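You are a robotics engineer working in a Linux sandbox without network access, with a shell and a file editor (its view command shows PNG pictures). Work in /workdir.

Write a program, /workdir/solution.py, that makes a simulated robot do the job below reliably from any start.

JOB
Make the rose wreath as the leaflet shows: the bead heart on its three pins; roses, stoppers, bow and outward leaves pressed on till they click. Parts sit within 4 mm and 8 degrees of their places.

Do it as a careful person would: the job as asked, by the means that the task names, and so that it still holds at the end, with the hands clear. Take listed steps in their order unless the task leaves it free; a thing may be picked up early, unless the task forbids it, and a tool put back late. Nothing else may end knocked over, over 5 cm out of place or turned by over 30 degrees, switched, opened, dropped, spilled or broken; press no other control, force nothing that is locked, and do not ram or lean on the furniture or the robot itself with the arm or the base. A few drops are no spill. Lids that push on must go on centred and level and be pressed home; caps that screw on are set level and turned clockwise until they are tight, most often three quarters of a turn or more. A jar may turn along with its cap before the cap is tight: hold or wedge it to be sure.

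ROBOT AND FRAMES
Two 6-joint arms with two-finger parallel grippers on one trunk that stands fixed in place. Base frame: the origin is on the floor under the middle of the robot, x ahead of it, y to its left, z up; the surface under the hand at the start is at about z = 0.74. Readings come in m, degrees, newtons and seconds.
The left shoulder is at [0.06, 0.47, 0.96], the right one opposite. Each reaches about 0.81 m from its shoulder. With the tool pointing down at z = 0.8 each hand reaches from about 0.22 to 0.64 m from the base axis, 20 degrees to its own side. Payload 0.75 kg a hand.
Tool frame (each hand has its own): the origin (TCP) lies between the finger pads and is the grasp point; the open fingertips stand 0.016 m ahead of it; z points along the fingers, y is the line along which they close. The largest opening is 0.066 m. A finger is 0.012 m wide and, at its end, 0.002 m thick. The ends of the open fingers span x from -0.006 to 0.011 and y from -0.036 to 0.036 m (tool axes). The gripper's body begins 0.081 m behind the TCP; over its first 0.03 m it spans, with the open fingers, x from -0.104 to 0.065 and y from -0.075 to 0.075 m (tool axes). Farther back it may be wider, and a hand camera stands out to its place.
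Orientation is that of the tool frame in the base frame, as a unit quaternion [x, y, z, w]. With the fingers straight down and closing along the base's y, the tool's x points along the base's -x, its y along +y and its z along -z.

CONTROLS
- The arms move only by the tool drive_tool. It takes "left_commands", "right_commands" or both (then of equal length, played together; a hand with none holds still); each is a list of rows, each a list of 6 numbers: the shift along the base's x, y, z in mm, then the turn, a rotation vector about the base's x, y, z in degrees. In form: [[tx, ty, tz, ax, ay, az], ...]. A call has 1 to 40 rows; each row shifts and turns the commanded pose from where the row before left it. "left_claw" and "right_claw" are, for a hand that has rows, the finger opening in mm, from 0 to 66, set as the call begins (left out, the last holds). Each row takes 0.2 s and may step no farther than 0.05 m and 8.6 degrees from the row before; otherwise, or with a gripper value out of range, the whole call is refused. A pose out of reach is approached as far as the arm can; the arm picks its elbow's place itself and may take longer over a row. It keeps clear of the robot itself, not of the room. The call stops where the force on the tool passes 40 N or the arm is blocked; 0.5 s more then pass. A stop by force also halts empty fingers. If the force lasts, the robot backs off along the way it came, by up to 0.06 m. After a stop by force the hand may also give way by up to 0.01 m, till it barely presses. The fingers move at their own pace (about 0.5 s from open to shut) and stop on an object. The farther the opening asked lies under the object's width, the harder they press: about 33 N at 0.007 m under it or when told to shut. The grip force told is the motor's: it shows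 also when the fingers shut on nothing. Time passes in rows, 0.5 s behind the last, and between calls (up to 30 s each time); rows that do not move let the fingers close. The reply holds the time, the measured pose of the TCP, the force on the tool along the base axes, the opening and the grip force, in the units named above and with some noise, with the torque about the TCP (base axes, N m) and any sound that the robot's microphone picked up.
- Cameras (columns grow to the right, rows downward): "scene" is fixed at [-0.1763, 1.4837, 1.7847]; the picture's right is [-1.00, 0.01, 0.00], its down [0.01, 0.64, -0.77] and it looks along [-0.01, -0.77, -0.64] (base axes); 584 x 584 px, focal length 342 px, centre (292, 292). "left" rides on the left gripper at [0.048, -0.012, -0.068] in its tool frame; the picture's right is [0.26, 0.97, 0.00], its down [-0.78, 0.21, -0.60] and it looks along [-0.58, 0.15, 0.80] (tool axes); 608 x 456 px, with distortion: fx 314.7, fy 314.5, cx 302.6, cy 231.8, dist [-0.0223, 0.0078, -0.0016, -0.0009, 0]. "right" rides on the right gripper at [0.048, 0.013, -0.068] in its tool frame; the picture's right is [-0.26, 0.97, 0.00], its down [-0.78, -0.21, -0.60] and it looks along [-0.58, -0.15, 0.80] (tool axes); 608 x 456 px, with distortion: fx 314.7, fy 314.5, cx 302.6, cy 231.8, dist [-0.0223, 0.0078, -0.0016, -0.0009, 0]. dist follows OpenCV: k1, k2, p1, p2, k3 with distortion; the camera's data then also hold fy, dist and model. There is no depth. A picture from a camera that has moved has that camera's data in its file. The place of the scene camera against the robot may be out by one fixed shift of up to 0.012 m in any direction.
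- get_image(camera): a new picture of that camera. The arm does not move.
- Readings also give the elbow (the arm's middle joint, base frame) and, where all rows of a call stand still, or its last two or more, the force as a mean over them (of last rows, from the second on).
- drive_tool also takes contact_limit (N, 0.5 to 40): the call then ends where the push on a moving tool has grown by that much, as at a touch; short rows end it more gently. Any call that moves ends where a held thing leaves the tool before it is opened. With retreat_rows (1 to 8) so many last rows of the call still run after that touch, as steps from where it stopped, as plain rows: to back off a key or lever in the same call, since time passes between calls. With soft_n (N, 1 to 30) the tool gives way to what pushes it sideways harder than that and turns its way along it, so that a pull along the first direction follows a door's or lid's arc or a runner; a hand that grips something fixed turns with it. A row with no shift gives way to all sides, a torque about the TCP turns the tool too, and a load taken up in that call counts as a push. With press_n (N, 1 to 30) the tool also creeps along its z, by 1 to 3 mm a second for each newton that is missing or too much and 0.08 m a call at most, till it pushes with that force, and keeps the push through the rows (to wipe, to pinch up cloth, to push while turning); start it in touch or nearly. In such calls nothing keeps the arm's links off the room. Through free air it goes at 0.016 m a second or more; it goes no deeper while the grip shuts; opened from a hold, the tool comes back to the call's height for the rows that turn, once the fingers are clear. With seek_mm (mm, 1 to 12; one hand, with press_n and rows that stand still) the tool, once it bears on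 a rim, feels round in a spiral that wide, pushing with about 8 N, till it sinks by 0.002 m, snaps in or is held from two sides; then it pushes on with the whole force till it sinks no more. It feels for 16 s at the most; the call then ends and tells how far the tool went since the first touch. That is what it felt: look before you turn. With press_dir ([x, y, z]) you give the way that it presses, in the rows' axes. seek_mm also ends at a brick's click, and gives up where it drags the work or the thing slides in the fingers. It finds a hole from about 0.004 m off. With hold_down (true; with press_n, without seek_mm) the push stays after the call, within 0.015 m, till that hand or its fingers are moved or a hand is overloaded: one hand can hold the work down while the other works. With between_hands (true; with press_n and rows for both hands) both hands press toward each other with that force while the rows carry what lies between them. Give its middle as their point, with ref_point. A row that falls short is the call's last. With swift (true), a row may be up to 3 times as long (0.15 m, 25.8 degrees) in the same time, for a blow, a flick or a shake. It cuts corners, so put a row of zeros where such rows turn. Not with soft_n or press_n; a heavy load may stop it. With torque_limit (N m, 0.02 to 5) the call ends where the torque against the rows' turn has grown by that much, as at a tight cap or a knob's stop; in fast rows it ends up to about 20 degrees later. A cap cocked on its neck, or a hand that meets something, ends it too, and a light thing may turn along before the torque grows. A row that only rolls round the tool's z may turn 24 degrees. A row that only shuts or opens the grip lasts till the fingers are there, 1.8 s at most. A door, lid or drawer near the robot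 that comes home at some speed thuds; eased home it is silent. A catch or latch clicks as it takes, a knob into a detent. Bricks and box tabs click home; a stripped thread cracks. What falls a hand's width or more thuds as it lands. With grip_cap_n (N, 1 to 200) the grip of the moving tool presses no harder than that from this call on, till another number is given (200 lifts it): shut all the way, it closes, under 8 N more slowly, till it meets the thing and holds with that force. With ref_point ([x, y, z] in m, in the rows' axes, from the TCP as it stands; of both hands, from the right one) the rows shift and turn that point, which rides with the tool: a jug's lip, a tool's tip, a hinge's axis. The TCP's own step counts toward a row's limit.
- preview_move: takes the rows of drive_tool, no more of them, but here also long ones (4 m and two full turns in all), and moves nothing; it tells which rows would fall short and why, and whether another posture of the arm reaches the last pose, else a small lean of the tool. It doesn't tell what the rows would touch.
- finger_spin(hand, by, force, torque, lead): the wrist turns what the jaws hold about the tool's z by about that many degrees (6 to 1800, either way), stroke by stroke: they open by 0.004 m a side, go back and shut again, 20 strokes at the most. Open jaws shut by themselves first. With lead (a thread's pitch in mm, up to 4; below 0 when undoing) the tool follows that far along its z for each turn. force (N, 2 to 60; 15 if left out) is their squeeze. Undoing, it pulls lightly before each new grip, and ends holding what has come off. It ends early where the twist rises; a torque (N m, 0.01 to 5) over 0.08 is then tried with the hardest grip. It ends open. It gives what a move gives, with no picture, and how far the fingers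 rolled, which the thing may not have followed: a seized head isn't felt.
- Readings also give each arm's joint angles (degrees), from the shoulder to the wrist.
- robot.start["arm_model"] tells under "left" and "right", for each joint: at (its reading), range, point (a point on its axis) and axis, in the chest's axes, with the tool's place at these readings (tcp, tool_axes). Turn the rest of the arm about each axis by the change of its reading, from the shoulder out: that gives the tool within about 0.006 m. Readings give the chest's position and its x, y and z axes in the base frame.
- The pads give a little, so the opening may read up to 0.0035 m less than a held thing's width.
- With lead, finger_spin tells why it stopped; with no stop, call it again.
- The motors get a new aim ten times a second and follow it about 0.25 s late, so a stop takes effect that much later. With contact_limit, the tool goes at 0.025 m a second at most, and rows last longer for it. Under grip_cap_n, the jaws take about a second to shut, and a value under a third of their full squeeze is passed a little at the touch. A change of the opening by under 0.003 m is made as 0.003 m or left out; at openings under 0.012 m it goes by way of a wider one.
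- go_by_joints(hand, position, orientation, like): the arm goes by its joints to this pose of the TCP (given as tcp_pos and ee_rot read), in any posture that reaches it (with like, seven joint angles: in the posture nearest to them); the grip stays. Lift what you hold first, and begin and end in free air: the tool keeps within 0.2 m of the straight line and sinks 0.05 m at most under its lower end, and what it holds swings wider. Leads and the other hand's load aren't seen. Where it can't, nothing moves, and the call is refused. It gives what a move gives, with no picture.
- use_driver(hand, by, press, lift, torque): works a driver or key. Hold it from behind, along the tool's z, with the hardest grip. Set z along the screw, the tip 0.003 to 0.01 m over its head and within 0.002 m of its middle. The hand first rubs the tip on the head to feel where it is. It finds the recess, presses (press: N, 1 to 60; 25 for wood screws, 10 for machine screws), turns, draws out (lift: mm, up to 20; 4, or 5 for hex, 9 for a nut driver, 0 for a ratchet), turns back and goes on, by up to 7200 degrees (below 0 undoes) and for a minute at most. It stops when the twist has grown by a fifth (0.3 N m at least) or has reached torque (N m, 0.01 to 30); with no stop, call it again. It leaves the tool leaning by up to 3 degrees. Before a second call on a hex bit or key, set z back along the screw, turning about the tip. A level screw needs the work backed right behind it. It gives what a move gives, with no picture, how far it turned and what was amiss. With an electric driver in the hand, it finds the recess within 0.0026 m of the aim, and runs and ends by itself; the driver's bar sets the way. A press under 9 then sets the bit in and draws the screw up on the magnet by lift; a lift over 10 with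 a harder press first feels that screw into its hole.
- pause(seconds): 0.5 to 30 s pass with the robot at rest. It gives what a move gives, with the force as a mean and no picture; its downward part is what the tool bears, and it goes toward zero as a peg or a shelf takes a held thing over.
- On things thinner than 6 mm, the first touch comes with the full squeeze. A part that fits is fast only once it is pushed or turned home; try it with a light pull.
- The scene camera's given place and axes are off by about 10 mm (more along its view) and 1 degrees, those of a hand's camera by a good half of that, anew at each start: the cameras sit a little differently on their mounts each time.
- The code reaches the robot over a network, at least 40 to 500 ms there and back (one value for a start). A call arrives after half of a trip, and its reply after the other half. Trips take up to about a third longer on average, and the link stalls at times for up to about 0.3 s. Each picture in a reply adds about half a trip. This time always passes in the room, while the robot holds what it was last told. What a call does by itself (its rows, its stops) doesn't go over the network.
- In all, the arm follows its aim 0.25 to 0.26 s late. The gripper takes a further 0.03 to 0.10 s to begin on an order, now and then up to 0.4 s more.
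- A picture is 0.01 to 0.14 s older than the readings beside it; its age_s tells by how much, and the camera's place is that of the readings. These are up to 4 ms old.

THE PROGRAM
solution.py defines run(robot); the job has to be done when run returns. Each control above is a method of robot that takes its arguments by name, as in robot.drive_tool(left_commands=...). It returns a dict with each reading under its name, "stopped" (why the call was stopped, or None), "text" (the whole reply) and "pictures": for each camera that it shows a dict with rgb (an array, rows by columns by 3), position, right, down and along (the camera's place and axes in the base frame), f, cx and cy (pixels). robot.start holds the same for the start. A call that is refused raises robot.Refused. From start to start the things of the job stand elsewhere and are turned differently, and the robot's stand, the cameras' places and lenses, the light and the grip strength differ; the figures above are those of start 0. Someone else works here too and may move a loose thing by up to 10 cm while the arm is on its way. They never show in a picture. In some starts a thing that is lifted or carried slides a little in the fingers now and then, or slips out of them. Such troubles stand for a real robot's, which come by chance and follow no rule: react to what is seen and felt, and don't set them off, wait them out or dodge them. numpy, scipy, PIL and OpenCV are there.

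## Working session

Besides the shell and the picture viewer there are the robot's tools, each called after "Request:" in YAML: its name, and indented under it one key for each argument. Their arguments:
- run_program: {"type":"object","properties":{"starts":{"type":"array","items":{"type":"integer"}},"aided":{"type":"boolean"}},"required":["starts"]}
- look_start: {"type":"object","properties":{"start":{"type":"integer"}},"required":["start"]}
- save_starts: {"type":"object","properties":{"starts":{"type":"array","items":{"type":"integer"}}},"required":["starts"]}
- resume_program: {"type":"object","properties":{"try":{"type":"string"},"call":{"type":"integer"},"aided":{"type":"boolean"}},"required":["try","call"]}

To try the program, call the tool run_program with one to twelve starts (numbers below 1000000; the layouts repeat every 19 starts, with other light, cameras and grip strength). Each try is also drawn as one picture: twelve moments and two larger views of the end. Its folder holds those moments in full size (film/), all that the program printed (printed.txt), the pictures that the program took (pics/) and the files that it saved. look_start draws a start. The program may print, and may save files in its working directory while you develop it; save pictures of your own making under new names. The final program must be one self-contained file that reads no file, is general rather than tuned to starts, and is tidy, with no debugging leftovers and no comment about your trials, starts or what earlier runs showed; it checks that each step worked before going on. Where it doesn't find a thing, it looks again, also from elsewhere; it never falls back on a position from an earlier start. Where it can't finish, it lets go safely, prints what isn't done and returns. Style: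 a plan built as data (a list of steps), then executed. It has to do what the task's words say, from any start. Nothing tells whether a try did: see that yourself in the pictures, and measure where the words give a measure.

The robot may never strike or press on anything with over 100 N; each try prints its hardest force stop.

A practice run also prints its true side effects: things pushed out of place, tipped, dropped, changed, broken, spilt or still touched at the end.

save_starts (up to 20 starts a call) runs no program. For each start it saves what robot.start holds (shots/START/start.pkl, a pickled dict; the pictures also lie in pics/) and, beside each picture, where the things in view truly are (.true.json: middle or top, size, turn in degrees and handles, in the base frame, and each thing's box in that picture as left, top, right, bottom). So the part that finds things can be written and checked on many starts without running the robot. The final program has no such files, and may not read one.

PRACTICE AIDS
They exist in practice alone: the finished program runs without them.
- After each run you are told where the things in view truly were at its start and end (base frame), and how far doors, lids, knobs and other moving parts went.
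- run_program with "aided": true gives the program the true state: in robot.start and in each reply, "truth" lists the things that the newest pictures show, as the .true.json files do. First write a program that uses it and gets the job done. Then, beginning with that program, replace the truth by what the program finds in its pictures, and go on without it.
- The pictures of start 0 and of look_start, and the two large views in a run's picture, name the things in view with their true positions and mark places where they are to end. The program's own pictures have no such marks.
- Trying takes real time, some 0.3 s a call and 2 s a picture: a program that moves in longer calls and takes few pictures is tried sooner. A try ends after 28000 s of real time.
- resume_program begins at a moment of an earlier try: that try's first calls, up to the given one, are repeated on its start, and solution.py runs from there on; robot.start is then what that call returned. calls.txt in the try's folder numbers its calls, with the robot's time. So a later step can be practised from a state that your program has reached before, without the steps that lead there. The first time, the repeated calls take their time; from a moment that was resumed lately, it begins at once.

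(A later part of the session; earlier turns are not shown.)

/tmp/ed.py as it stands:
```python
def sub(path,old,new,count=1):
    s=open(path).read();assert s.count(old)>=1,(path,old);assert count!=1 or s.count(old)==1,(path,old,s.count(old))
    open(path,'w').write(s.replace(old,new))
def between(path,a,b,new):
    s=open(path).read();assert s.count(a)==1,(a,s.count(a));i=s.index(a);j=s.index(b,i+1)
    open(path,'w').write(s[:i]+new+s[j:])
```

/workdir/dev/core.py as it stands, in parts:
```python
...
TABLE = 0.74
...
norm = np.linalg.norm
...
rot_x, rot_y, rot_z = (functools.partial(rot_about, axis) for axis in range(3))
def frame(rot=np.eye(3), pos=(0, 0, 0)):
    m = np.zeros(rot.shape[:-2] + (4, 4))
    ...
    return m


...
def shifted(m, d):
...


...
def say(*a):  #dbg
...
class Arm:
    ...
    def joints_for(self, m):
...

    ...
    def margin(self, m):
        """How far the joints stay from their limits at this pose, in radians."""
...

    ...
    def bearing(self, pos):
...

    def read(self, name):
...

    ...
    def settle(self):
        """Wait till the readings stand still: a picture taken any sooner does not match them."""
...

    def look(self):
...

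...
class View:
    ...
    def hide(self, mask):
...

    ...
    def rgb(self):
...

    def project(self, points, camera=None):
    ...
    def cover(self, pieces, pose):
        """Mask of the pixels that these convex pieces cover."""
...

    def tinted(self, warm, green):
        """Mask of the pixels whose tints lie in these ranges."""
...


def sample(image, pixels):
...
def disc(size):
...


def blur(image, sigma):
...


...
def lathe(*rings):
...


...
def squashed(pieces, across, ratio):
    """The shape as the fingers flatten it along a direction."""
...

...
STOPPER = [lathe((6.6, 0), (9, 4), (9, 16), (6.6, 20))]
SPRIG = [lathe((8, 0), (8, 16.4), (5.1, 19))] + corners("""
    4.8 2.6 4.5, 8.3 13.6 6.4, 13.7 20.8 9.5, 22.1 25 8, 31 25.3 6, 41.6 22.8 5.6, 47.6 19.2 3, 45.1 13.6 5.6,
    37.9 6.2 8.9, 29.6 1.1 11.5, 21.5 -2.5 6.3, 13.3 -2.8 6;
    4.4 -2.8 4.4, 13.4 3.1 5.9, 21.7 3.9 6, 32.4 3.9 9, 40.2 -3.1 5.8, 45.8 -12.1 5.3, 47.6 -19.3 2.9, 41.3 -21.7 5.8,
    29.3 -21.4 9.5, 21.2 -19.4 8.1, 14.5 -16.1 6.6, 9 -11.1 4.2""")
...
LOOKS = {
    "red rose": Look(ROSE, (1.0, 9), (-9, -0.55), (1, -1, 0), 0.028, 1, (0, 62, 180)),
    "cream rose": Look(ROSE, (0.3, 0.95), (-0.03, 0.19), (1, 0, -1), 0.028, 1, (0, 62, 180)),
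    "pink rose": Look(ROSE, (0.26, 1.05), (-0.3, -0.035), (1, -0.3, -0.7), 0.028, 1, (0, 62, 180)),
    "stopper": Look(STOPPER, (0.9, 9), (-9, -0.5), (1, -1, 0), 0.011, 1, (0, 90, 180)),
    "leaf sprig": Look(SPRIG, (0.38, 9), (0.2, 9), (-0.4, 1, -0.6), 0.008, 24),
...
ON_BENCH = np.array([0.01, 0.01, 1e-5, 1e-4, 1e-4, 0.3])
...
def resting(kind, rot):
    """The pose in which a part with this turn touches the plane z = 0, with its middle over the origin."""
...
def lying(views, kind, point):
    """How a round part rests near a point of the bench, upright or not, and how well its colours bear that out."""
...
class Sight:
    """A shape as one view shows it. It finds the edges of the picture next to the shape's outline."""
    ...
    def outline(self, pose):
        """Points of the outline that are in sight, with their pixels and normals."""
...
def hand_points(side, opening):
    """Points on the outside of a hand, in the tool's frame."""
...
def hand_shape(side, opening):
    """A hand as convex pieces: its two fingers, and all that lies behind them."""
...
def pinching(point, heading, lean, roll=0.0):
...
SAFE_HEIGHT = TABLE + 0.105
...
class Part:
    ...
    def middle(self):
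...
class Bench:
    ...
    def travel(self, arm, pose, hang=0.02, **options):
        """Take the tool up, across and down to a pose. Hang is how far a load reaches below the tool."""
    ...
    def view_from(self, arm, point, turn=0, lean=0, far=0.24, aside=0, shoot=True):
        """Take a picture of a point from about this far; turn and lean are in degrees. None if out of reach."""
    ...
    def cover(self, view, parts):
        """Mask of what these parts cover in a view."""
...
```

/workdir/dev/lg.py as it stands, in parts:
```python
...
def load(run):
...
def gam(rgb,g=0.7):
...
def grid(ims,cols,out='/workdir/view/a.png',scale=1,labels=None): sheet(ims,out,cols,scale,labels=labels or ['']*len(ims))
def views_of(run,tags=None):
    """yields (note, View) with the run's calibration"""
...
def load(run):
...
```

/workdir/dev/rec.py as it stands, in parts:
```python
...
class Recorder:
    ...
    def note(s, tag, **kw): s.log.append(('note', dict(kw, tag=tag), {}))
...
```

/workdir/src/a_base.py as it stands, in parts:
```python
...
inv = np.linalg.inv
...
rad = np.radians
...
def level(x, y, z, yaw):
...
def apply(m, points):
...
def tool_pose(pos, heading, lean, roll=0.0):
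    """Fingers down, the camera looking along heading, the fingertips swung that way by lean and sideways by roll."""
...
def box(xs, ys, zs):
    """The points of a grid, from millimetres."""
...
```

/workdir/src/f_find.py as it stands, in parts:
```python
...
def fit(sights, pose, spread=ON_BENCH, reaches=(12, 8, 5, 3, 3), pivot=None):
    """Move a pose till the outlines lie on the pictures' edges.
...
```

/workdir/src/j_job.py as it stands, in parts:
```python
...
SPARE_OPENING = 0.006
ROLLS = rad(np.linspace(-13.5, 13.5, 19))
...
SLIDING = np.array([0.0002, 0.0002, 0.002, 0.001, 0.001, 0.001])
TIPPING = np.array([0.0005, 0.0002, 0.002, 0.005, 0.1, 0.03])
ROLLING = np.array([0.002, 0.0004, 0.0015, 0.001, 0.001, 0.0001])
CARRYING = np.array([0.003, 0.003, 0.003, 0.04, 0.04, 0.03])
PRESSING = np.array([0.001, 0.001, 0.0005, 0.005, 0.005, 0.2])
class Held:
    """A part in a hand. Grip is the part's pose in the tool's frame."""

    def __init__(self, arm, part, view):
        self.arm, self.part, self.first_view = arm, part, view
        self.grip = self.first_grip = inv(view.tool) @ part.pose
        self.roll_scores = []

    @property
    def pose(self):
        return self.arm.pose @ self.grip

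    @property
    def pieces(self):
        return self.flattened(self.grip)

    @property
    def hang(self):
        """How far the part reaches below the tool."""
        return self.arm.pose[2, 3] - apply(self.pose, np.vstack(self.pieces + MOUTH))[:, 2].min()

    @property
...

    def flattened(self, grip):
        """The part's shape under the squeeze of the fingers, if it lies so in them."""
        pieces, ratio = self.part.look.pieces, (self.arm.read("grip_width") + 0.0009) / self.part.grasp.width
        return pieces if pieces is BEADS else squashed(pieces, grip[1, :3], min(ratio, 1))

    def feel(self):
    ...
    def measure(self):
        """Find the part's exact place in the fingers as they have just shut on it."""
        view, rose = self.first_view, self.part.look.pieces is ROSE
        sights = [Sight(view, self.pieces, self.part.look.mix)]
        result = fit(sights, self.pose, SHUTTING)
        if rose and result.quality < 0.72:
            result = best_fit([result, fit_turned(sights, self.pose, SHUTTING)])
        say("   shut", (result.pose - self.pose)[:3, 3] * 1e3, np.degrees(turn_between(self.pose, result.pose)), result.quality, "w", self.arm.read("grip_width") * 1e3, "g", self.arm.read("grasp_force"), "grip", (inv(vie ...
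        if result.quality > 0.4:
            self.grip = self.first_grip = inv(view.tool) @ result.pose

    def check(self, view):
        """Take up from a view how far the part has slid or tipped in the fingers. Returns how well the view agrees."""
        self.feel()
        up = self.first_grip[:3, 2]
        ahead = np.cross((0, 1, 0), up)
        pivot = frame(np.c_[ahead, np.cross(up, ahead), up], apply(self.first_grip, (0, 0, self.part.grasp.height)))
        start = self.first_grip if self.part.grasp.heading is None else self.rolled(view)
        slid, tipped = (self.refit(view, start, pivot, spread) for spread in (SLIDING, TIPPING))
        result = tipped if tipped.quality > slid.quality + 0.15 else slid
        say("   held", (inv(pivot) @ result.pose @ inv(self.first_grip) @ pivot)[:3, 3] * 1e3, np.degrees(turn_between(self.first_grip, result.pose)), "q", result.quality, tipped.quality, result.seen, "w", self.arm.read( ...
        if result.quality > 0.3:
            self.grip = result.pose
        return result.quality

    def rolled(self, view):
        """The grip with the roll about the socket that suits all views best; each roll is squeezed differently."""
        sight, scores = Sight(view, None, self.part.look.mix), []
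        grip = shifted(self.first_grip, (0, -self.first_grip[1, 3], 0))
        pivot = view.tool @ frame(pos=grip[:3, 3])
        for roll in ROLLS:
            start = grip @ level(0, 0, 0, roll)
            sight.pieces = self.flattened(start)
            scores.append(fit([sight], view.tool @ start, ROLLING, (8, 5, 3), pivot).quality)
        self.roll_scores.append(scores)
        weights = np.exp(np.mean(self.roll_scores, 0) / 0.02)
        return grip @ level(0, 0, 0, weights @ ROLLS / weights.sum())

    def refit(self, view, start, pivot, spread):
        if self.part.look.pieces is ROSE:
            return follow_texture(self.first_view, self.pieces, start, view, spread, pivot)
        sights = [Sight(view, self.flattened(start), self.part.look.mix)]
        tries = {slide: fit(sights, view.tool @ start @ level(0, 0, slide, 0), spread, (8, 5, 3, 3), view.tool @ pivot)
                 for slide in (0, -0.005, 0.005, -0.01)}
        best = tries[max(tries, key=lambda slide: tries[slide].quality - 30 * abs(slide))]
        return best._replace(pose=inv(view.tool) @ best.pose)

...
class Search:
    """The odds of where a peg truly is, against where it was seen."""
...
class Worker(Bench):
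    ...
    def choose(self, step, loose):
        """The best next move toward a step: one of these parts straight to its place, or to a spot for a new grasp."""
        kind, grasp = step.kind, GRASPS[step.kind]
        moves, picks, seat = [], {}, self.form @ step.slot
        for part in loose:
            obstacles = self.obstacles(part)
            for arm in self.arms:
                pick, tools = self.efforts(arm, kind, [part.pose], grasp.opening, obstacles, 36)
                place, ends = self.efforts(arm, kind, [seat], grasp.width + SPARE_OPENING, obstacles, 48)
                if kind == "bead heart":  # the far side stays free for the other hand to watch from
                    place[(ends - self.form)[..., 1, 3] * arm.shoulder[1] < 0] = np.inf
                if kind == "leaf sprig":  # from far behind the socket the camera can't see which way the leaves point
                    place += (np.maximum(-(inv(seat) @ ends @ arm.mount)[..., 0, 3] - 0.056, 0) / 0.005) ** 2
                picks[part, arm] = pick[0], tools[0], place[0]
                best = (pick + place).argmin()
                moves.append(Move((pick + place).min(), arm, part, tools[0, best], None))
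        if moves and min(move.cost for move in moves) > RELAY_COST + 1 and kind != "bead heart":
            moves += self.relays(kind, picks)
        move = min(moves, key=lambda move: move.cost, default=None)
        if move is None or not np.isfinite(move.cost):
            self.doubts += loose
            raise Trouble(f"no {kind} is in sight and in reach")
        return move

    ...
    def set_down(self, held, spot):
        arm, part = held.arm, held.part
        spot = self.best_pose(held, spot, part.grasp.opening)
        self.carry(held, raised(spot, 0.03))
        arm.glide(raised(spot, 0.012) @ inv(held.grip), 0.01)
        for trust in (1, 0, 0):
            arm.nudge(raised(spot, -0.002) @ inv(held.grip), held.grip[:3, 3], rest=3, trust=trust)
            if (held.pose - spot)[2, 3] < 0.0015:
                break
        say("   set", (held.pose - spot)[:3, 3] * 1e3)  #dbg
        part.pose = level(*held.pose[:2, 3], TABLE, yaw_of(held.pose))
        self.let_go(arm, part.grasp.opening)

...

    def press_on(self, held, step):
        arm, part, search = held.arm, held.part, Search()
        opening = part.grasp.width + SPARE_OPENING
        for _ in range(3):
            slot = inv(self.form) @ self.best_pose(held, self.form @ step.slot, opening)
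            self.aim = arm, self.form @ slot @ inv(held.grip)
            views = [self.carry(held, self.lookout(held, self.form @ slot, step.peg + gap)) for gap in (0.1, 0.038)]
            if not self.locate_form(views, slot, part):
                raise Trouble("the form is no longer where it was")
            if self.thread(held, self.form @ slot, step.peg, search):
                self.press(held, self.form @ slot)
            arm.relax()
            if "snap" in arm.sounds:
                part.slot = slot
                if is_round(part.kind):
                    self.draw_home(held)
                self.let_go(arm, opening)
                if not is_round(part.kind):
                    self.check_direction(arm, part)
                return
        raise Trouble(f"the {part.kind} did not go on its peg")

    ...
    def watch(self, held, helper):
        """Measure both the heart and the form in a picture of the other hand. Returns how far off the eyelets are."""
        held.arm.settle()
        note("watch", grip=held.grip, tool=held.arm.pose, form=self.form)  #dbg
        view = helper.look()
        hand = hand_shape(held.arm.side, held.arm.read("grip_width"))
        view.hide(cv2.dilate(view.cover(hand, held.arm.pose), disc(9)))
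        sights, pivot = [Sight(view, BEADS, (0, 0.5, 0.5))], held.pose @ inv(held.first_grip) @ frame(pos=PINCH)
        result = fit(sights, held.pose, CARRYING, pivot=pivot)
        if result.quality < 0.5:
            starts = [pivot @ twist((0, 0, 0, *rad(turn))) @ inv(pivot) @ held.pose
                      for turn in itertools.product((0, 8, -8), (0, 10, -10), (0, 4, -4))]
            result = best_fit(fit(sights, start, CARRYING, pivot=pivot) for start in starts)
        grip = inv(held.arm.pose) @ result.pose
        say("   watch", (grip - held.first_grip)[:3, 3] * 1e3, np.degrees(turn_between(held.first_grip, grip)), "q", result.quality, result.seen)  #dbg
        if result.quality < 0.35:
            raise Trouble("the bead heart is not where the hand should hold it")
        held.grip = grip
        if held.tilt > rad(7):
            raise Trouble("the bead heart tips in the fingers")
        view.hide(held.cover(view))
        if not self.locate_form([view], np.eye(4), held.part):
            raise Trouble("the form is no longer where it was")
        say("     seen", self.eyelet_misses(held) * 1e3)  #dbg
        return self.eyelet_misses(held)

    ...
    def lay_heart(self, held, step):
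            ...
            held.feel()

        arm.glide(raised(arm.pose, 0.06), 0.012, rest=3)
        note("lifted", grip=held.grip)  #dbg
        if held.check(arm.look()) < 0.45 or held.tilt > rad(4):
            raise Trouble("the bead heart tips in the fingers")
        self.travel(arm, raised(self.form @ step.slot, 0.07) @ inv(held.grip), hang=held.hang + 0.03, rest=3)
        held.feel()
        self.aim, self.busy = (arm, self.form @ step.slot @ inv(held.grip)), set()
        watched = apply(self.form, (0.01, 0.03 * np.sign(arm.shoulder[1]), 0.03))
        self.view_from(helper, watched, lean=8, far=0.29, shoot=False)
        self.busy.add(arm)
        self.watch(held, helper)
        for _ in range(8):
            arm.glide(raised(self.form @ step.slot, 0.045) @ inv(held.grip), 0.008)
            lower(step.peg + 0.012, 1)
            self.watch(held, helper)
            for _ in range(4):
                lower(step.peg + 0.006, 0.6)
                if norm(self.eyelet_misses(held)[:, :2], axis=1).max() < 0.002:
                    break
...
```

View /workdir/view/a.png

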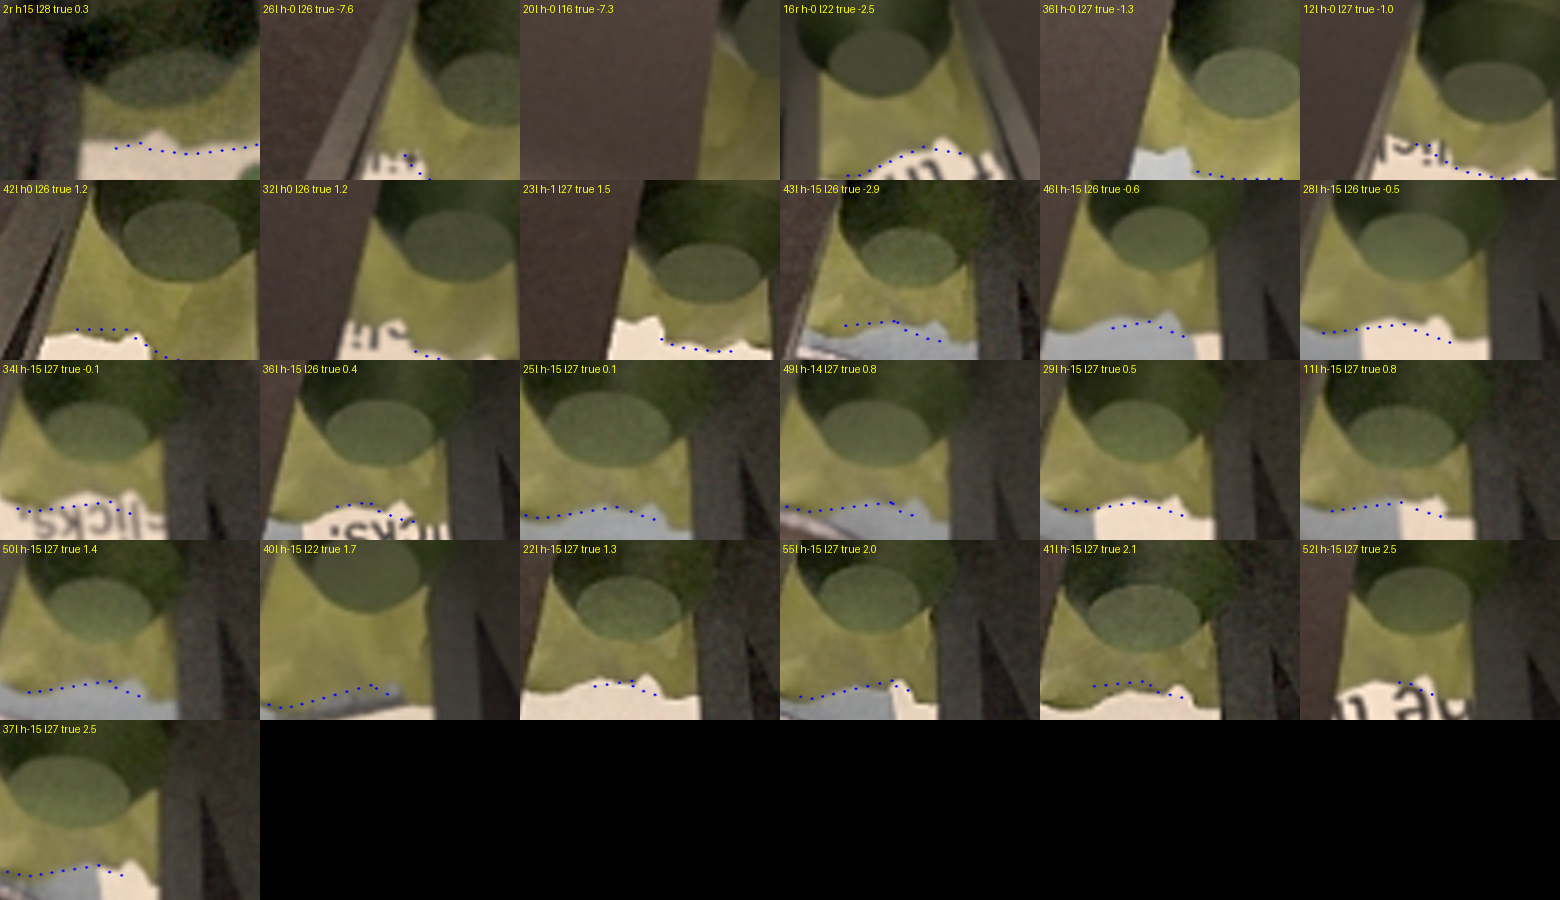

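```bash
cd /workdir; sed -n 1,98p src/a_base.py | grep -n "def tool_pose" -A8; cat > /tmp/g.py <<'E'
import sys; sys.path.insert(0,'/workdir/dev')
from lg import *
import copy
from scipy.spatial import cKDTree
b=pickle.load(open('/tmp/w020_start43.pkl','rb'));arms={a.side:a for a in b.arms};L,Rr=arms['left'],arms['right']
V,_,_=views_of('020_start43',('survey',));v0=[v for v in V if v.arm.side=='right'][0]
def body(arm,tool,op):
    pts=np.vstack([hand_points(arm.side,op),box((-45,0,45),(-45,0,45),(-170,-200,-230))])
    return apply(tool,pts)
out=[]
for x,y,z,hd,ln in itertools.product((0.3,0.36,0.42),(0.1,0.04,-0.02),(0.9,),(0,-25,-50),(0,14,27)):
    tool=tool_pose((x,y,z),L.bearing((x,y))+rad(hd),rad(ln))
    if L.margin(tool)<rad(15) or abs(L.joints_for(tool)[3])>rad(30): continue
    tree=cKDTree(body(L,tool,0.011))
    for turn,lean,far in itertools.product((0,20,40),(-10,0,8,20),(0.2,0.24,0.28)):
        point=apply(tool,(-0.015,0,0.02))
        pose=tool_pose((0,0,0),Rr.bearing(point)+rad(turn),rad(lean));cam=pose@Rr.mount
        pose[:3,3]=point-cam[:3,:3]@(0,-0.22,0.975)*far-cam[:3,3]
        if pose[2,3]<SAFE_HEIGHT+0.02 or Rr.margin(pose)<rad(15): continue
        gap=tree.query(body(Rr,pose,0.066))[0].min()
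        if gap<0.07: continue
        v=copy.copy(v0);v.tool=pose;v.camera=pose@Rr.mount;v.hidden=v0.fingers|cv2.dilate(v.cover(hand_shape('left',0.011),tool),disc(9))
        sd=[]
        for h,l in((0,27),(-15,27),(15,16)):
            g=inv(pinching((0,0,0.012),rad(h),rad(l)));s=Sight.__new__(Sight);s.view=v;s.image=v.hidden;s.hidden=v.hidden
            s.pieces=squashed(SPRIG,g[1,:3],0.72);P,px,n=s.outline(tool@g)
            loc=apply(inv(tool@g),P);un=np.array(squashed([loc],g[1,:3],1/0.72)[0]);g2=g@level(0,0,0,rad(1))
            P2=apply(tool@g2,squashed([un],g2[1,:3],0.72)[0])
            J=np.c_[((v.project(P2)-px)*n).sum(1),np.stack([((v.project(P+d*1e-3)-px)*n).sum(1) for d in np.eye(3)],1)]
            sd.append(np.sqrt(np.linalg.inv(J.T@J/2**2+np.diag([1e-4,1/4,1/4,1/4]))[0,0]))
        out.append((max(sd),len(P),gap,x,y,hd,ln,turn,lean,far,np.degrees(L.joints_for(tool)).round(),np.degrees(Rr.joints_for(pose)).round()))
out.sort(key=lambda t:t[0])
for o in out[:10]+[o for o in out if o[2]>0.1][:8]+[o for o in out if o[5]==0 and o[7]==0][:6]: print('sd %.2f n %d gap %.3f'%o[:3],*o[3:])
E
time python3 /tmp/g.py
```

```text
81:def tool_pose(pos, heading, lean, roll=0.0):
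82-    """Fingers down, the camera looking along heading, the fingertips swung that way by lean and sideways by roll."""
83-    return frame(rot_z(heading) @ rot_y(np.pi - lean) @ rot_x(roll), pos)
84-
85-
86-def box(xs, ys, zs):
87-    """The points of a grid, from millimetres."""
88-    return np.array(list(itertools.product(xs, ys, zs))) / 1000
89-
sd 1.89 n 39 gap 0.082 0.42 -0.02 -50 27 0 20 0.28 [-46.  46.  53. -24.  68.  64.] [53.  1. 94. -1. 65.  3.]
sd 1.89 n 39 gap 0.082 0.42 0.04 -50 27 0 20 0.28 [-42.  35.  73. -26.  60.  69.] [56. 11. 82. -1. 68.  2.]
sd 1.89 n 39 gap 0.083 0.36 0.1 -25 27 20 20 0.28 [-45.  16. 105. -22.  37.  46.] [ 54.  17.  72.   9.  73. -28.]
sd 1.92 n 39 gap 0.083 0.36 0.04 -25 27 20 20 0.28 [-50.  24.  93. -20.  42.  42.] [ 51.   7.  87.  10.  69. -30.]
sd 1.92 n 39 gap 0.083 0.36 -0.02 -25 27 20 20 0.28 [-54.  33.  77. -18.  47.  39.] [ 46.  -3.  99.  10.  67. -31.]
sd 1.94 n 39 gap 0.081 0.42 0.1 -50 27 0 20 0.28 [-37.  27.  87. -28.  55.  73.] [59. 21. 66. -1. 73.  2.]
sd 1.94 n 39 gap 0.081 0.36 -0.02 0 27 40 20 0.28 [-59.  31.  81.   0.  42.   0.] [ 38.   6.  87.  17.  76. -59.]
sd 1.94 n 39 gap 0.081 0.36 0.04 0 27 40 20 0.28 [-55.  22.  95.  -0.  36.   0.] [ 43.  16.  74.  17.  79. -56.]
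sd 1.95 n 40 gap 0.080 0.3 0.04 -25 27 0 20 0.28 [-55.  18. 101. -22.  39.  45.] [66. -1. 96. -1. 65.  3.]
sd 1.96 n 40 gap 0.081 0.36 0.1 0 27 40 20 0.28 [-51.  14. 108.   0.  31.  -0.] [ 47.  28.  55.  16.  85. -53.]
sd 2.07 n 41 gap 0.074 0.3 -0.02 0 27 0 20 0.28 [-64.  26.  89.  -0.  38.  -0.] [ 63. -10. 106.  -1.  64.   3.]
sd 2.07 n 41 gap 0.074 0.3 0.04 0 27 0 20 0.28 [-61.  17. 104.  -0.  32.   0.] [65.  0. 95. -1. 65.  3.]
sd 2.08 n 41 gap 0.074 0.3 0.1 0 27 0 20 0.28 [-57.   9. 116.   0.  28.  -0.] [68. 11. 81. -1. 68.  2.]
sd 2.09 n 42 gap 0.070 0.36 -0.02 0 27 0 20 0.28 [-59.  31.  81.   0.  42.   0.] [57. -3. 99. -1. 64.  3.]
sd 2.09 n 42 gap 0.070 0.36 0.04 0 27 0 20 0.28 [-55.  22.  95.  -0.  36.   0.] [60.  6. 87. -1. 66.  2.]
real	0m1.589s
user	0m1.662s
sys	0m0.092s
```

```bash
cd /workdir; python3 - <<'E'
exec(open('/tmp/ed.py').read())
f='src/j_job.py'
sub(f,'''                if kind == "leaf sprig":  # from far behind the socket the camera can't see which way the leaves point
                    place += (np.maximum(-(inv(seat) @ ends @ arm.mount)[..., 0, 3] - 0.056, 0) / 0.005) ** 2
''','')
sub(f,'''        self.grip = self.first_grip = inv(view.tool) @ part.pose
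        self.roll_scores = []
''','''        self.grip = self.first_grip = self.rolled = inv(view.tool) @ part.pose
        self.roll_scores = []
''')
sub(f,'''    def flattened(self, grip):''','''    @property
    def masked(self):
        """Whether the camera looks from so far behind a sprig's socket that it sees too little of the leaves."""
        return self.part.kind == "leaf sprig" and (inv(self.first_grip) @ self.arm.mount)[0, 3] < -0.058

    def flattened(self, grip):''')
sub(f,'''            self.grip = self.first_grip = inv(view.tool) @ result.pose
''','''            self.grip = self.first_grip = self.rolled = inv(view.tool) @ result.pose

    def seen_by(self, helper):
        """A view of the part by the other hand."""
        self.arm.settle()
        self.feel()
        view = helper.look()
        hand = hand_shape(self.arm.side, self.arm.read("grip_width"))
        view.hide(cv2.dilate(view.cover(hand, self.arm.pose), disc(9)))
        return view
''')
sub(f,'''        start = self.first_grip if self.part.grasp.heading is None else self.rolled(view)
        slid, tipped = (self.refit(view, start, pivot, spread) for spread in (SLIDING, TIPPING))
''','''        if self.part.grasp.heading is not None and not self.masked:
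            self.read_roll(view, view.tool, ROLLING)
        slid, tipped = (self.refit(view, self.rolled, pivot, spread) for spread in (SLIDING, TIPPING))
''')
between(f,'''    def rolled(self, view):''','''    def refit(''','''    def read_roll(self, view, tool, spread):
        """Find the roll about the socket that suits all views best; each roll is squeezed differently."""
        sight, scores = Sight(view, None, self.part.look.mix), []
        grip = shifted(self.first_grip, (0, -self.first_grip[1, 3], 0))
        for roll in ROLLS:
            start = grip @ level(0, 0, 0, roll)
            sight.pieces = self.flattened(start)
            scores.append(fit([sight], tool @ start, spread, (8, 5, 3), tool @ frame(pos=grip[:3, 3])).quality)
        self.roll_scores.append(scores)
        weights = np.exp(np.mean(self.roll_scores, 0) / 0.02)
        self.rolled = grip @ level(0, 0, 0, weights @ ROLLS / weights.sum())
        say("   roll", np.degrees(weights @ ROLLS / weights.sum()), np.round(scores, 2)[::2] if self.masked else max(scores))  #dbg

''')
sub(f,'''    def press_on(self, held, step):
        arm, part, search = held.arm, held.part, Search()
        opening = part.grasp.width + SPARE_OPENING
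''','''    def call_helper(self, arm, point, lean, far):
        """Bring the other hand's camera to bear on a point, while this arm stays where it is."""
        helper, = set(self.arms) - {arm}
        self.busy = set()
        self.view_from(helper, point, lean=lean, far=far, shoot=False)
        self.busy.add(arm)
        return helper

    def present(self, held):
        """Hold a sprig out to the other hand's camera, to read which way its leaves point."""
        arm, side = held.arm, np.sign(held.arm.shoulder[1])
        self.travel(arm, tool_pose((0.36, 0.04 * side, 0.9), rad(-80) * side, rad(27)), hang=held.hang, rest=3)
        helper = self.call_helper(arm, apply(held.pose, (0.02, 0, 0)), 20, 0.28)
        note("presented", kind=held.part.kind, grip=held.first_grip, tool=arm.pose)  #dbg
        view = held.seen_by(helper)
        held.read_roll(view, arm.pose, PRESENTING)
        held.grip = held.rolled

    def press_on(self, held, step):
        arm, part, search = held.arm, held.part, Search()
        opening = part.grasp.width + SPARE_OPENING
        if held.masked:
            self.present(held)
''')
sub(f,'''        held.arm.settle()
        note("watch", grip=held.grip, tool=held.arm.pose, form=self.form)  #dbg
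        view = helper.look()
        hand = hand_shape(held.arm.side, held.arm.read("grip_width"))
        view.hide(cv2.dilate(view.cover(hand, held.arm.pose), disc(9)))
''','''        note("watch", grip=held.grip, tool=held.arm.pose, form=self.form)  #dbg
        view = held.seen_by(helper)
''')
sub(f,'''        self.arm.settle()
        self.feel()
        view = helper.look()''','''        self.arm.settle()
        view = helper.look()''')
sub(f,'''        arm, part = held.arm, held.part
        helper, = set(self.arms) - {arm}

        def lower''','''        arm, part = held.arm, held.part

        def lower''')
sub(f,'''        self.aim, self.busy = (arm, self.form @ step.slot @ inv(held.grip)), set()
        watched = apply(self.form, (0.01, 0.03 * np.sign(arm.shoulder[1]), 0.03))
        self.view_from(helper, watched, lean=8, far=0.29, shoot=False)
        self.busy.add(arm)
''','''        self.aim = arm, self.form @ step.slot @ inv(held.grip)
        helper = self.call_helper(arm, apply(self.form, (0.01, 0.03 * np.sign(arm.shoulder[1]), 0.03)), 8, 0.29)
''')
sub(f,'''CARRYING = np''','''PRESENTING = np.array([0.003, 0.003, 0.003, 0.001, 0.001, 0.0001])
CARRYING = np''')
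E
sed -n '/^def fit(/,/^    return Fit/p' src/f_find.py >/dev/null; python3 dev/build.py dev/rec.py dev/e8.py; for s in 41 43 52; do grep "^leaf sprig \[140.7, -97.9\]" runs/020_start$s/out.txt; done
```

```text
leaf sprig [140.7, -97.9] left from [641.19, 529.39] cost 8.63 lean 27.0 via None call 1400
leaf sprig [140.7, -97.9] left from [565.75, 334.93] cost 7.93 lean 27.0 via None call 578
leaf sprig [140.7, -97.9] left from [543.57, 429.16] cost 9.14 lean 27.0 via None call 600
```

```bash
cd /workdir; cat > /tmp/h.py <<'E'
import sys; sys.path.insert(0,'/workdir/dev')
from lg import *
G=[]
for run in sorted(os.path.basename(p) for p in glob.glob('/workdir/runs/0[12]*/')for p in [p[:-1]]):
    if int(run[:3])<15 or not os.path.exists(f'/workdir/runs/{run}/out.txt') or 'EXAMINE stopper' not in open(f'/workdir/runs/{run}/out.txt').read(): continue
    V,arms,form=views_of(run,('examine',));cur=[]
    for v in V:
        if v.note['kind']!='stopper': continue
        if cur and (norm(cur[0].note['point']-v.note['point'])>1e-6 or len(cur)==3): G.append((run,cur));cur=[]
        cur.append(v)
    if cur: G.append((run,cur))
for run,vs in G:
    for v in vs: v.arm.robot=None;v.arm.reply=None
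pickle.dump(G,open('/tmp/stop.pkl','wb'));print([(r[9:],len(v)) for r,v in G])
ims=[];labels=[]
for k,(run,vs) in enumerate(G[:24]):
    for v in vs:
        c=(v.project(v.note['point']+(0,0,0.009))*3).astype(int);im=np.pad(cv2.resize(gam(v.rgb,0.6),None,fx=3,fy=3,interpolation=cv2.INTER_CUBIC),((99,99),(99,99),(0,0)))
        ims.append(im[c[1]+99-85:c[1]+99+85,c[0]+99-85:c[0]+99+85]);labels.append(f'{k} {run[9:]}')
grid(ims,9,labels=labels)
E
python3 /tmp/h.py
```

```text
[('24', 3), ('24', 3), ('24', 3), ('24', 3), ('24', 3), ('24', 3), ('24', 3), ('24', 3), ('24', 3), ('24', 3), ('24', 3), ('24', 3), ('24', 3), ('41', 3), ('41', 3), ('41', 3), ('41', 3), ('41', 3), ('41', 3), ('41', 3), ('41', 3), ('41', 3), ('41', 3), ('41', 3), ('41', 3), ('41', 3), ('41', 3), ('41', 3), ('41', 3), ('41', 3), ('41', 3), ('41', 3), ('41', 3), ('44', 3), ('44', 3), ('44', 3), ('44', 3), ('44', 3), ('44', 3), ('44', 3), ('44', 3), ('44', 3), ('44', 3), ('44', 3), ('44', 3), ('44', 3), ('44', 3)]
```

View /workdir/view/a.png

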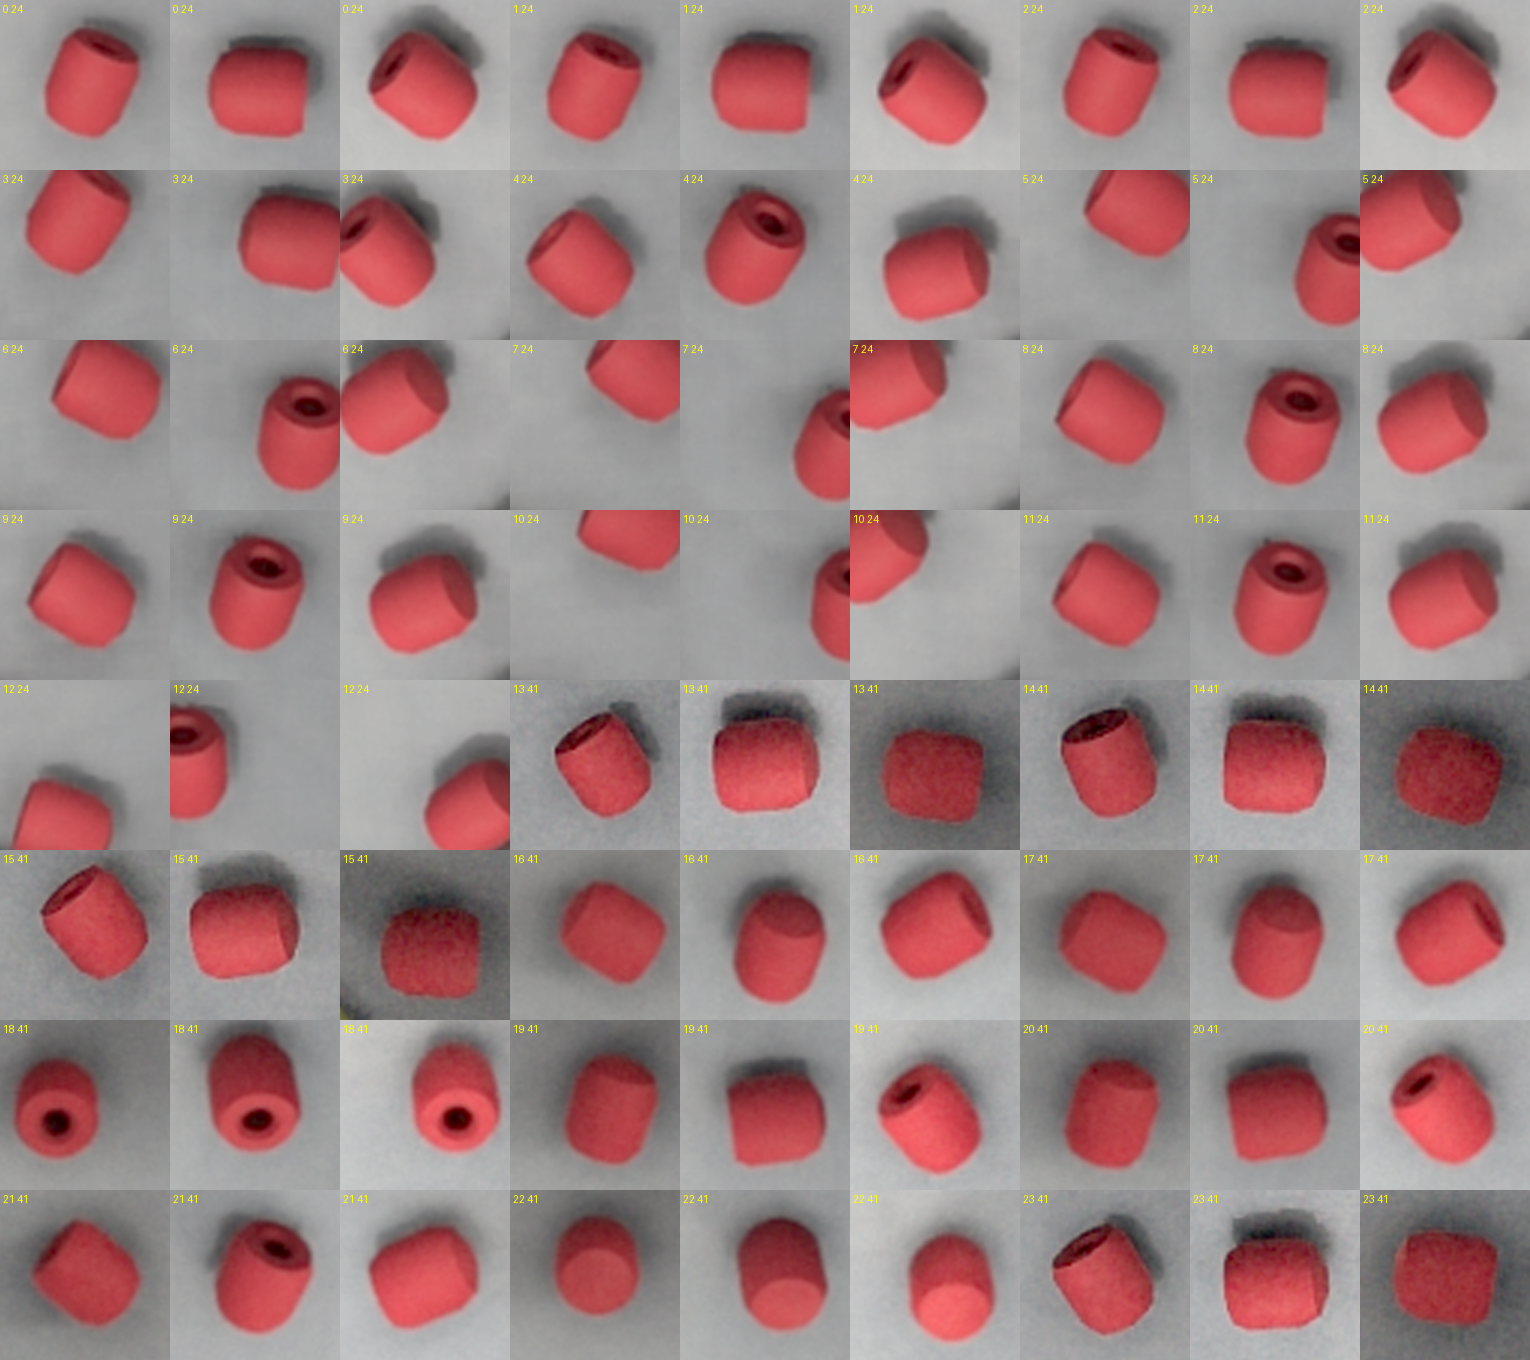

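```bash
cd /workdir; cat > /tmp/h2.py <<'E'
import sys; sys.path.insert(0,'/workdir/dev')
from lg import *
import core,time
G=pickle.load(open('/tmp/stop.pkl','rb'))
def gloom(view):
    red=blur(view.rgb[...,0],0.6);body=cv2.morphologyEx(view.tinted(*LOOKS['stopper'][1:3]),cv2.MORPH_CLOSE,disc(13))
    return body*(1-red/(cv2.dilate(red*body,disc(21))+1))
def refine(views,middle,shape):
    sights=[Sight(v,shape,(1,-1,0)) for v in views];gl=[cv2.dilate(gloom(v),disc(3)) for v in views];res=[]
    for tilt,yaw in [(0,0),(180,0)]+[(90,y) for y in range(0,360,30)]:
        pivot=level(*middle[:2],TABLE,rad(yaw))
        r=fit(sights,pivot@resting('stopper',rot_x(rad(tilt))),np.array([0.01,0.01,0.0005,1e-4,1e-4,0.3]),(8,5,3,3),pivot)
        marks=[]
        for v,g in zip(views,gl):
            eye=apply(inv(r.pose),v.camera[:3,3]);facing=-eye[2]/norm(eye)
            if facing>0.2: marks.append(sample(g,v.project([r.pose[:3,3]]))[0])
        res.append((r.quality,marks,tilt,np.degrees(np.arctan2(r.pose[1,0],r.pose[0,0])),r.pose))
    return res
if __name__=='__main__':
  out=[]
  for k,(run,vs) in enumerate(G):
    pose,score=lying(vs,'stopper',vs[0].note['point']);mid=apply(pose,(0,0,0.01))
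    res=refine(vs,mid,STOPPER);res.sort(key=lambda r:-r[0]);u=[]
    for r in res:
        if not any(r[2]==o[2] and abs((r[3]-o[3]+180)%360-180)<15 for o in u): u.append(r)
    print(k,run[9:],'old %d/%d'%(np.degrees(np.arccos(pose[2,2])),np.degrees(np.arctan2(pose[1,0],pose[0,0]))),'|',' '.join('%d/%d q%.2f m%s'%(r[2],r[3],r[0],','.join('%.2f'%m for m in r[1])) for r in u[:3]))
    out.append(u)
  pickle.dump(out,open('/tmp/stop2.pkl','wb'))
E
time python3 /tmp/h2.py
```

```text
0 24 old 90/64 | 90/38 q0.80 m0.71,0.67 90/-141 q0.80 m 0/1 q0.58 m
1 24 old 90/64 | 90/-138 q0.80 m 90/40 q0.80 m0.72,0.67 90/-157 q0.64 m
2 24 old 90/40 | 90/43 q0.81 m0.75,0.71 90/-136 q0.81 m 90/10 q0.57 m0.65,0.59
3 24 old 90/-40 | 90/31 q0.83 m0.63,0.65 90/-148 q0.83 m 0/1 q0.54 m
4 24 old 90/0 | 90/-74 q0.84 m0.60 90/105 q0.84 m0.46,0.64 0/-3 q0.62 m
5 24 old 90/24 | 90/120 q0.84 m0.64 90/-59 q0.84 m0.57 0/0 q0.66 m
6 24 old 90/16 | 90/-55 q0.85 m0.59 90/124 q0.85 m0.68 0/8 q0.68 m
7 24 old 90/16 | 90/116 q0.84 m0.67 90/-63 q0.84 m0.56 0/0 q0.61 m
8 24 old 90/16 | 90/-60 q0.84 m0.59 90/119 q0.84 m0.71 0/8 q0.67 m
9 24 old 90/16 | 90/119 q0.83 m0.72 90/-61 q0.83 m0.61 0/-4 q0.66 m
10 24 old 90/24 | 90/129 q0.83 m0.80 90/-50 q0.83 m0.56 0/1 q0.70 m
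11 24 old 90/24 | 90/-61 q0.84 m0.57 90/118 q0.84 m0.63 0/4 q0.66 m
12 24 old 90/24 | 90/-48 q0.86 m0.63 90/131 q0.86 m0.69 0/0 q0.67 m
13 41 old 90/24 | 90/-91 q0.83 m 90/88 q0.83 m0.69 0/3 q0.54 m
14 41 old 90/-15 | 90/-113 q0.84 m 90/66 q0.84 m0.00 0/0 q0.55 m
15 41 old 90/0 | 90/86 q0.82 m0.59 90/-93 q0.82 m0.64 0/-5 q0.55 m
16 41 old 90/-136 | 90/-178 q0.88 m0.53 90/1 q0.88 m0.56 0/3 q0.58 m
17 41 old 90/-144 | 90/-178 q0.88 m0.54 90/1 q0.88 m0.55 0/7 q0.57 m
18 41 old 180/0 | 0/3 q0.84 m 180/3 q0.84 m0.94,0.88,0.93 90/21 q0.59 m
19 41 old 90/-136 | 90/-71 q0.84 m0.71 90/108 q0.84 m0.57 0/1 q0.63 m
20 41 old 90/-144 | 90/107 q0.85 m0.62 90/-72 q0.85 m0.66 0/0 q0.65 m
21 41 old 90/152 | 90/-11 q0.84 m0.42 90/168 q0.84 m0.83 90/9 q0.62 m0.45
22 41 old 0/0 | 0/-2 q0.91 m 180/-2 q0.91 m0.08,0.04,0.04 90/26 q0.61 m
23 41 old 90/-8 | 90/89 q0.82 m0.73 90/-90 q0.82 m 0/7 q0.55 m
24 41 old 90/168 | 90/156 q0.86 m0.77,0.66 90/-23 q0.86 m 90/-44 q0.61 m
25 41 old 90/176 | 90/-82 q0.86 m 90/97 q0.86 m0.54,0.47 90/-98 q0.69 m0.47
26 41 old 90/-144 | 90/29 q0.84 m 90/-150 q0.84 m0.87,0.63 0/-3 q0.68 m
27 41 old 90/176 | 90/-91 q0.88 m 90/88 q0.88 m0.48,0.46 0/-6 q0.55 m
28 41 old 90/-144 | 90/-149 q0.84 m0.85,0.69 90/30 q0.84 m 0/8 q0.69 m
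29 41 old 90/168 | 90/97 q0.87 m0.52,0.45 90/-82 q0.87 m 0/-2 q0.56 m
30 41 old 90/-176 | 90/-82 q0.88 m 90/97 q0.88 m0.47,0.50 0/2 q0.56 m
31 41 old 90/-176 | 90/0 q0.84 m0.47 90/-179 q0.84 m0.84 0/-2 q0.59 m
32 41 old 0/0 | 0/1 q0.91 m 180/1 q0.91 m0.08,0.03,0.05 90/-151 q0.60 m0.35,0.47
33 44 old 90/-8 | 90/-67 q0.77 m0.63 90/112 q0.77 m 90/127 q0.64 m0.57
34 44 old 90/16 | 90/111 q0.76 m 90/-68 q0.76 m0.65 90/128 q0.60 m0.59
35 44 old 90/-152 | 90/-61 q0.79 m 90/118 q0.78 m0.58,0.44 90/-45 q0.68 m
36 44 old 90/-144 | 90/27 q0.86 m0.45 90/-152 q0.86 m0.79 0/2 q0.64 m
37 44 old 90/32 | 90/-179 q0.82 m0.77 90/0 q0.82 m0.54 0/0 q0.60 m
38 44 old 90/-136 | 90/151 q0.81 m0.51,0.53 90/-28 q0.81 m 90/-43 q0.75 m
39 44 old 90/40 | 90/-145 q0.81 m0.46 90/34 q0.81 m0.66 0/7 q0.69 m
40 44 old 90/176 | 90/-3 q0.80 m0.51 90/176 q0.80 m0.77 0/1 q0.59 m
41 44 old 90/-152 | 0/3 q0.87 m 180/3 q0.87 m0.07,0.07,0.04 90/52 q0.56 m0.36
42 44 old 90/-152 | 0/5 q0.87 m 180/5 q0.87 m0.10,0.03,0.04 90/-142 q0.58 m0.44
43 44 old 90/32 | 90/-73 q0.81 m 90/106 q0.81 m0.56,0.52 90/-98 q0.64 m
44 44 old 90/40 | 90/97 q0.83 m0.57,0.63 90/-82 q0.83 m 90/78 q0.65 m0.61,0.64
45 44 old 90/24 | 90/100 q0.83 m0.52,0.68 90/-79 q0.83 m 90/-104 q0.61 m0.51
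46 44 old 90/176 | 90/78 q0.85 m0.38,0.48 90/-101 q0.85 m0.75 90/100 q0.61 m0.44,0.51
real	1m42.485s
user	1m40.036s
sys	0m1.165s
```

```bash
cd /workdir; cat > /tmp/h3.py <<'E'
import sys; sys.path.insert(0,'/workdir/dev')
from lg import *
G=pickle.load(open('/tmp/stop.pkl','rb'));U=pickle.load(open('/tmp/stop2.pkl','rb'))
lab={0:38,2:43,4:105,6:124,9:119,13:88,14:66,19:-71,21:168,24:156,26:-150,31:-179,36:-152,37:-179,40:176,46:-101}
D=[([Sight(v,None,(1,-1,0)) for v in G[k][1]],[r for r in U[k] if r[2]==90 and abs((r[3]-y+180)%360-180)<10][0][4]) for k,y in lab.items()]
D+=[([Sight(v,None,(1,-1,0)) for v in G[k][1]],[r for r in U[k] if r[2]==t][0][4]) for k,t in((18,180),(22,0),(32,0),(41,0))]
def shape(p): return [lathe((p[0],0),(p[1],p[2]),(p[1],p[3]),(p[4],p[5]))]
def total(p,upd=False):
    q=[]
    for i,(S,pose) in enumerate(D):
        for s in S: s.pieces=shape(p)
        r=fit(S,pose,np.array([0.003,0.003,0.001,1e-4,1e-4,0.1]),(3,3),frame(pos=pose[:3,3]));q.append(r.quality)
        if upd: D[i]=(S,r.pose)
    return np.mean(q)
p=np.array([7.5,9,2,16,6.6,20.]);best=total(p,True);print(best)
for st in(0.6,0.3):
    for it in range(3):
        for i in range(6):
            for sg in(1,-1):
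                y=p.copy();y[i]+=sg*st;c=total(y)
                if c>best+1e-4: p=y;best=total(p,True);break
    print(p,best)
E
time python3 /tmp/h3.py
```

```text
0.7816847786652623
[ 6.9  8.4  2.  15.4  5.4 18.8] 0.9271465214631537
[ 7.2  8.7  2.9 14.5  6.  18.5] 0.9473746141890942
real	0m7.119s
user	0m6.853s
sys	0m0.209s
```

```bash
cd /workdir; cat > /tmp/h4.py <<'E'
src=open('/tmp/h3.py').read().split('def shape')[0];exec(src)
N=[]
for run in['020_start43','020_start52','020_start46','020_start49','020_start50','020_start54']:
    V,arms,form=views_of(run,('hover','shut','carried'));V=[v for v in V if v.note['kind']=='stopper']
    for a,b in zip(V,V[1:]):
        if a.note['tag']=='hover' and b.note['tag']=='shut': N.append(([Sight(a,None,(1,-1,0))],b.note['pose'],ON_BENCH))
        if a.note['tag']=='carried' and b.note['tag']=='carried': N.append(([Sight(b,None,(1,-1,0))],b.tool@b.note['grip'],np.array([.001,.001,.001,1e-3,1e-3,1e-3])))
D=[(S,p,np.array([0.003,0.003,0.001,1e-4,1e-4,0.1])) for S,p in D]+N;n0=len(D)-len(N)
def shape(p): return [lathe((p[0],0),(p[1],p[2]),(p[1],p[3]),(p[4],p[5]))]
def total(p,upd=False):
    q=[]
    for i,(S,pose,sp) in enumerate(D):
        for s in S: s.pieces=shape(p)
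        r=fit(S,pose,sp,(5,3,3),frame(pos=pose[:3,3]));q.append(r.quality)
        if upd: D[i]=(S,r.pose,sp)
    q=np.array(q);hov=np.array([sp is ON_BENCH for _,_,sp in D])
    return np.array([q[:n0].mean(),q[hov].mean(),q[n0:][~hov[n0:]].mean()])
print('old',total([6.6,9,4,16,6.6,20],True));P0=[d[1] for d in D]
p=np.array([7.2,8.7,2.9,14.5,6,18.5]);print('new',total(p,True));best=total(p).sum()
for st in(0.4,0.2):
    for it in range(3):
        for i in range(6):
            for sg in(1,-1):
                y=p.copy();y[i]+=sg*st;c=total(y).sum()
                if c>best+1e-4: p=y;best=total(p,True).sum();break
    print(p,total(p))
d=np.array([(a[1]-b)[:3,3] for a,b in zip(D,P0)])[n0:]*1e3;print(np.abs(d).mean(0),d.mean(0))
E
time python3 /tmp/h4.py
```

```text
old [0.864  0.8792 0.8504]
new [0.9463 0.8955 0.7177]
[ 6.8  8.7  2.9 14.5  6.8 18.5] [0.9428 0.9303 0.9057]
[ 7.   8.7  2.9 14.5  6.8 18.7] [0.9394 0.9351 0.9079]
[0.4921 0.24   0.794 ] [0.0513 0.0597 0.6628]
real	0m22.331s
user	0m20.323s
sys	0m0.706s
```

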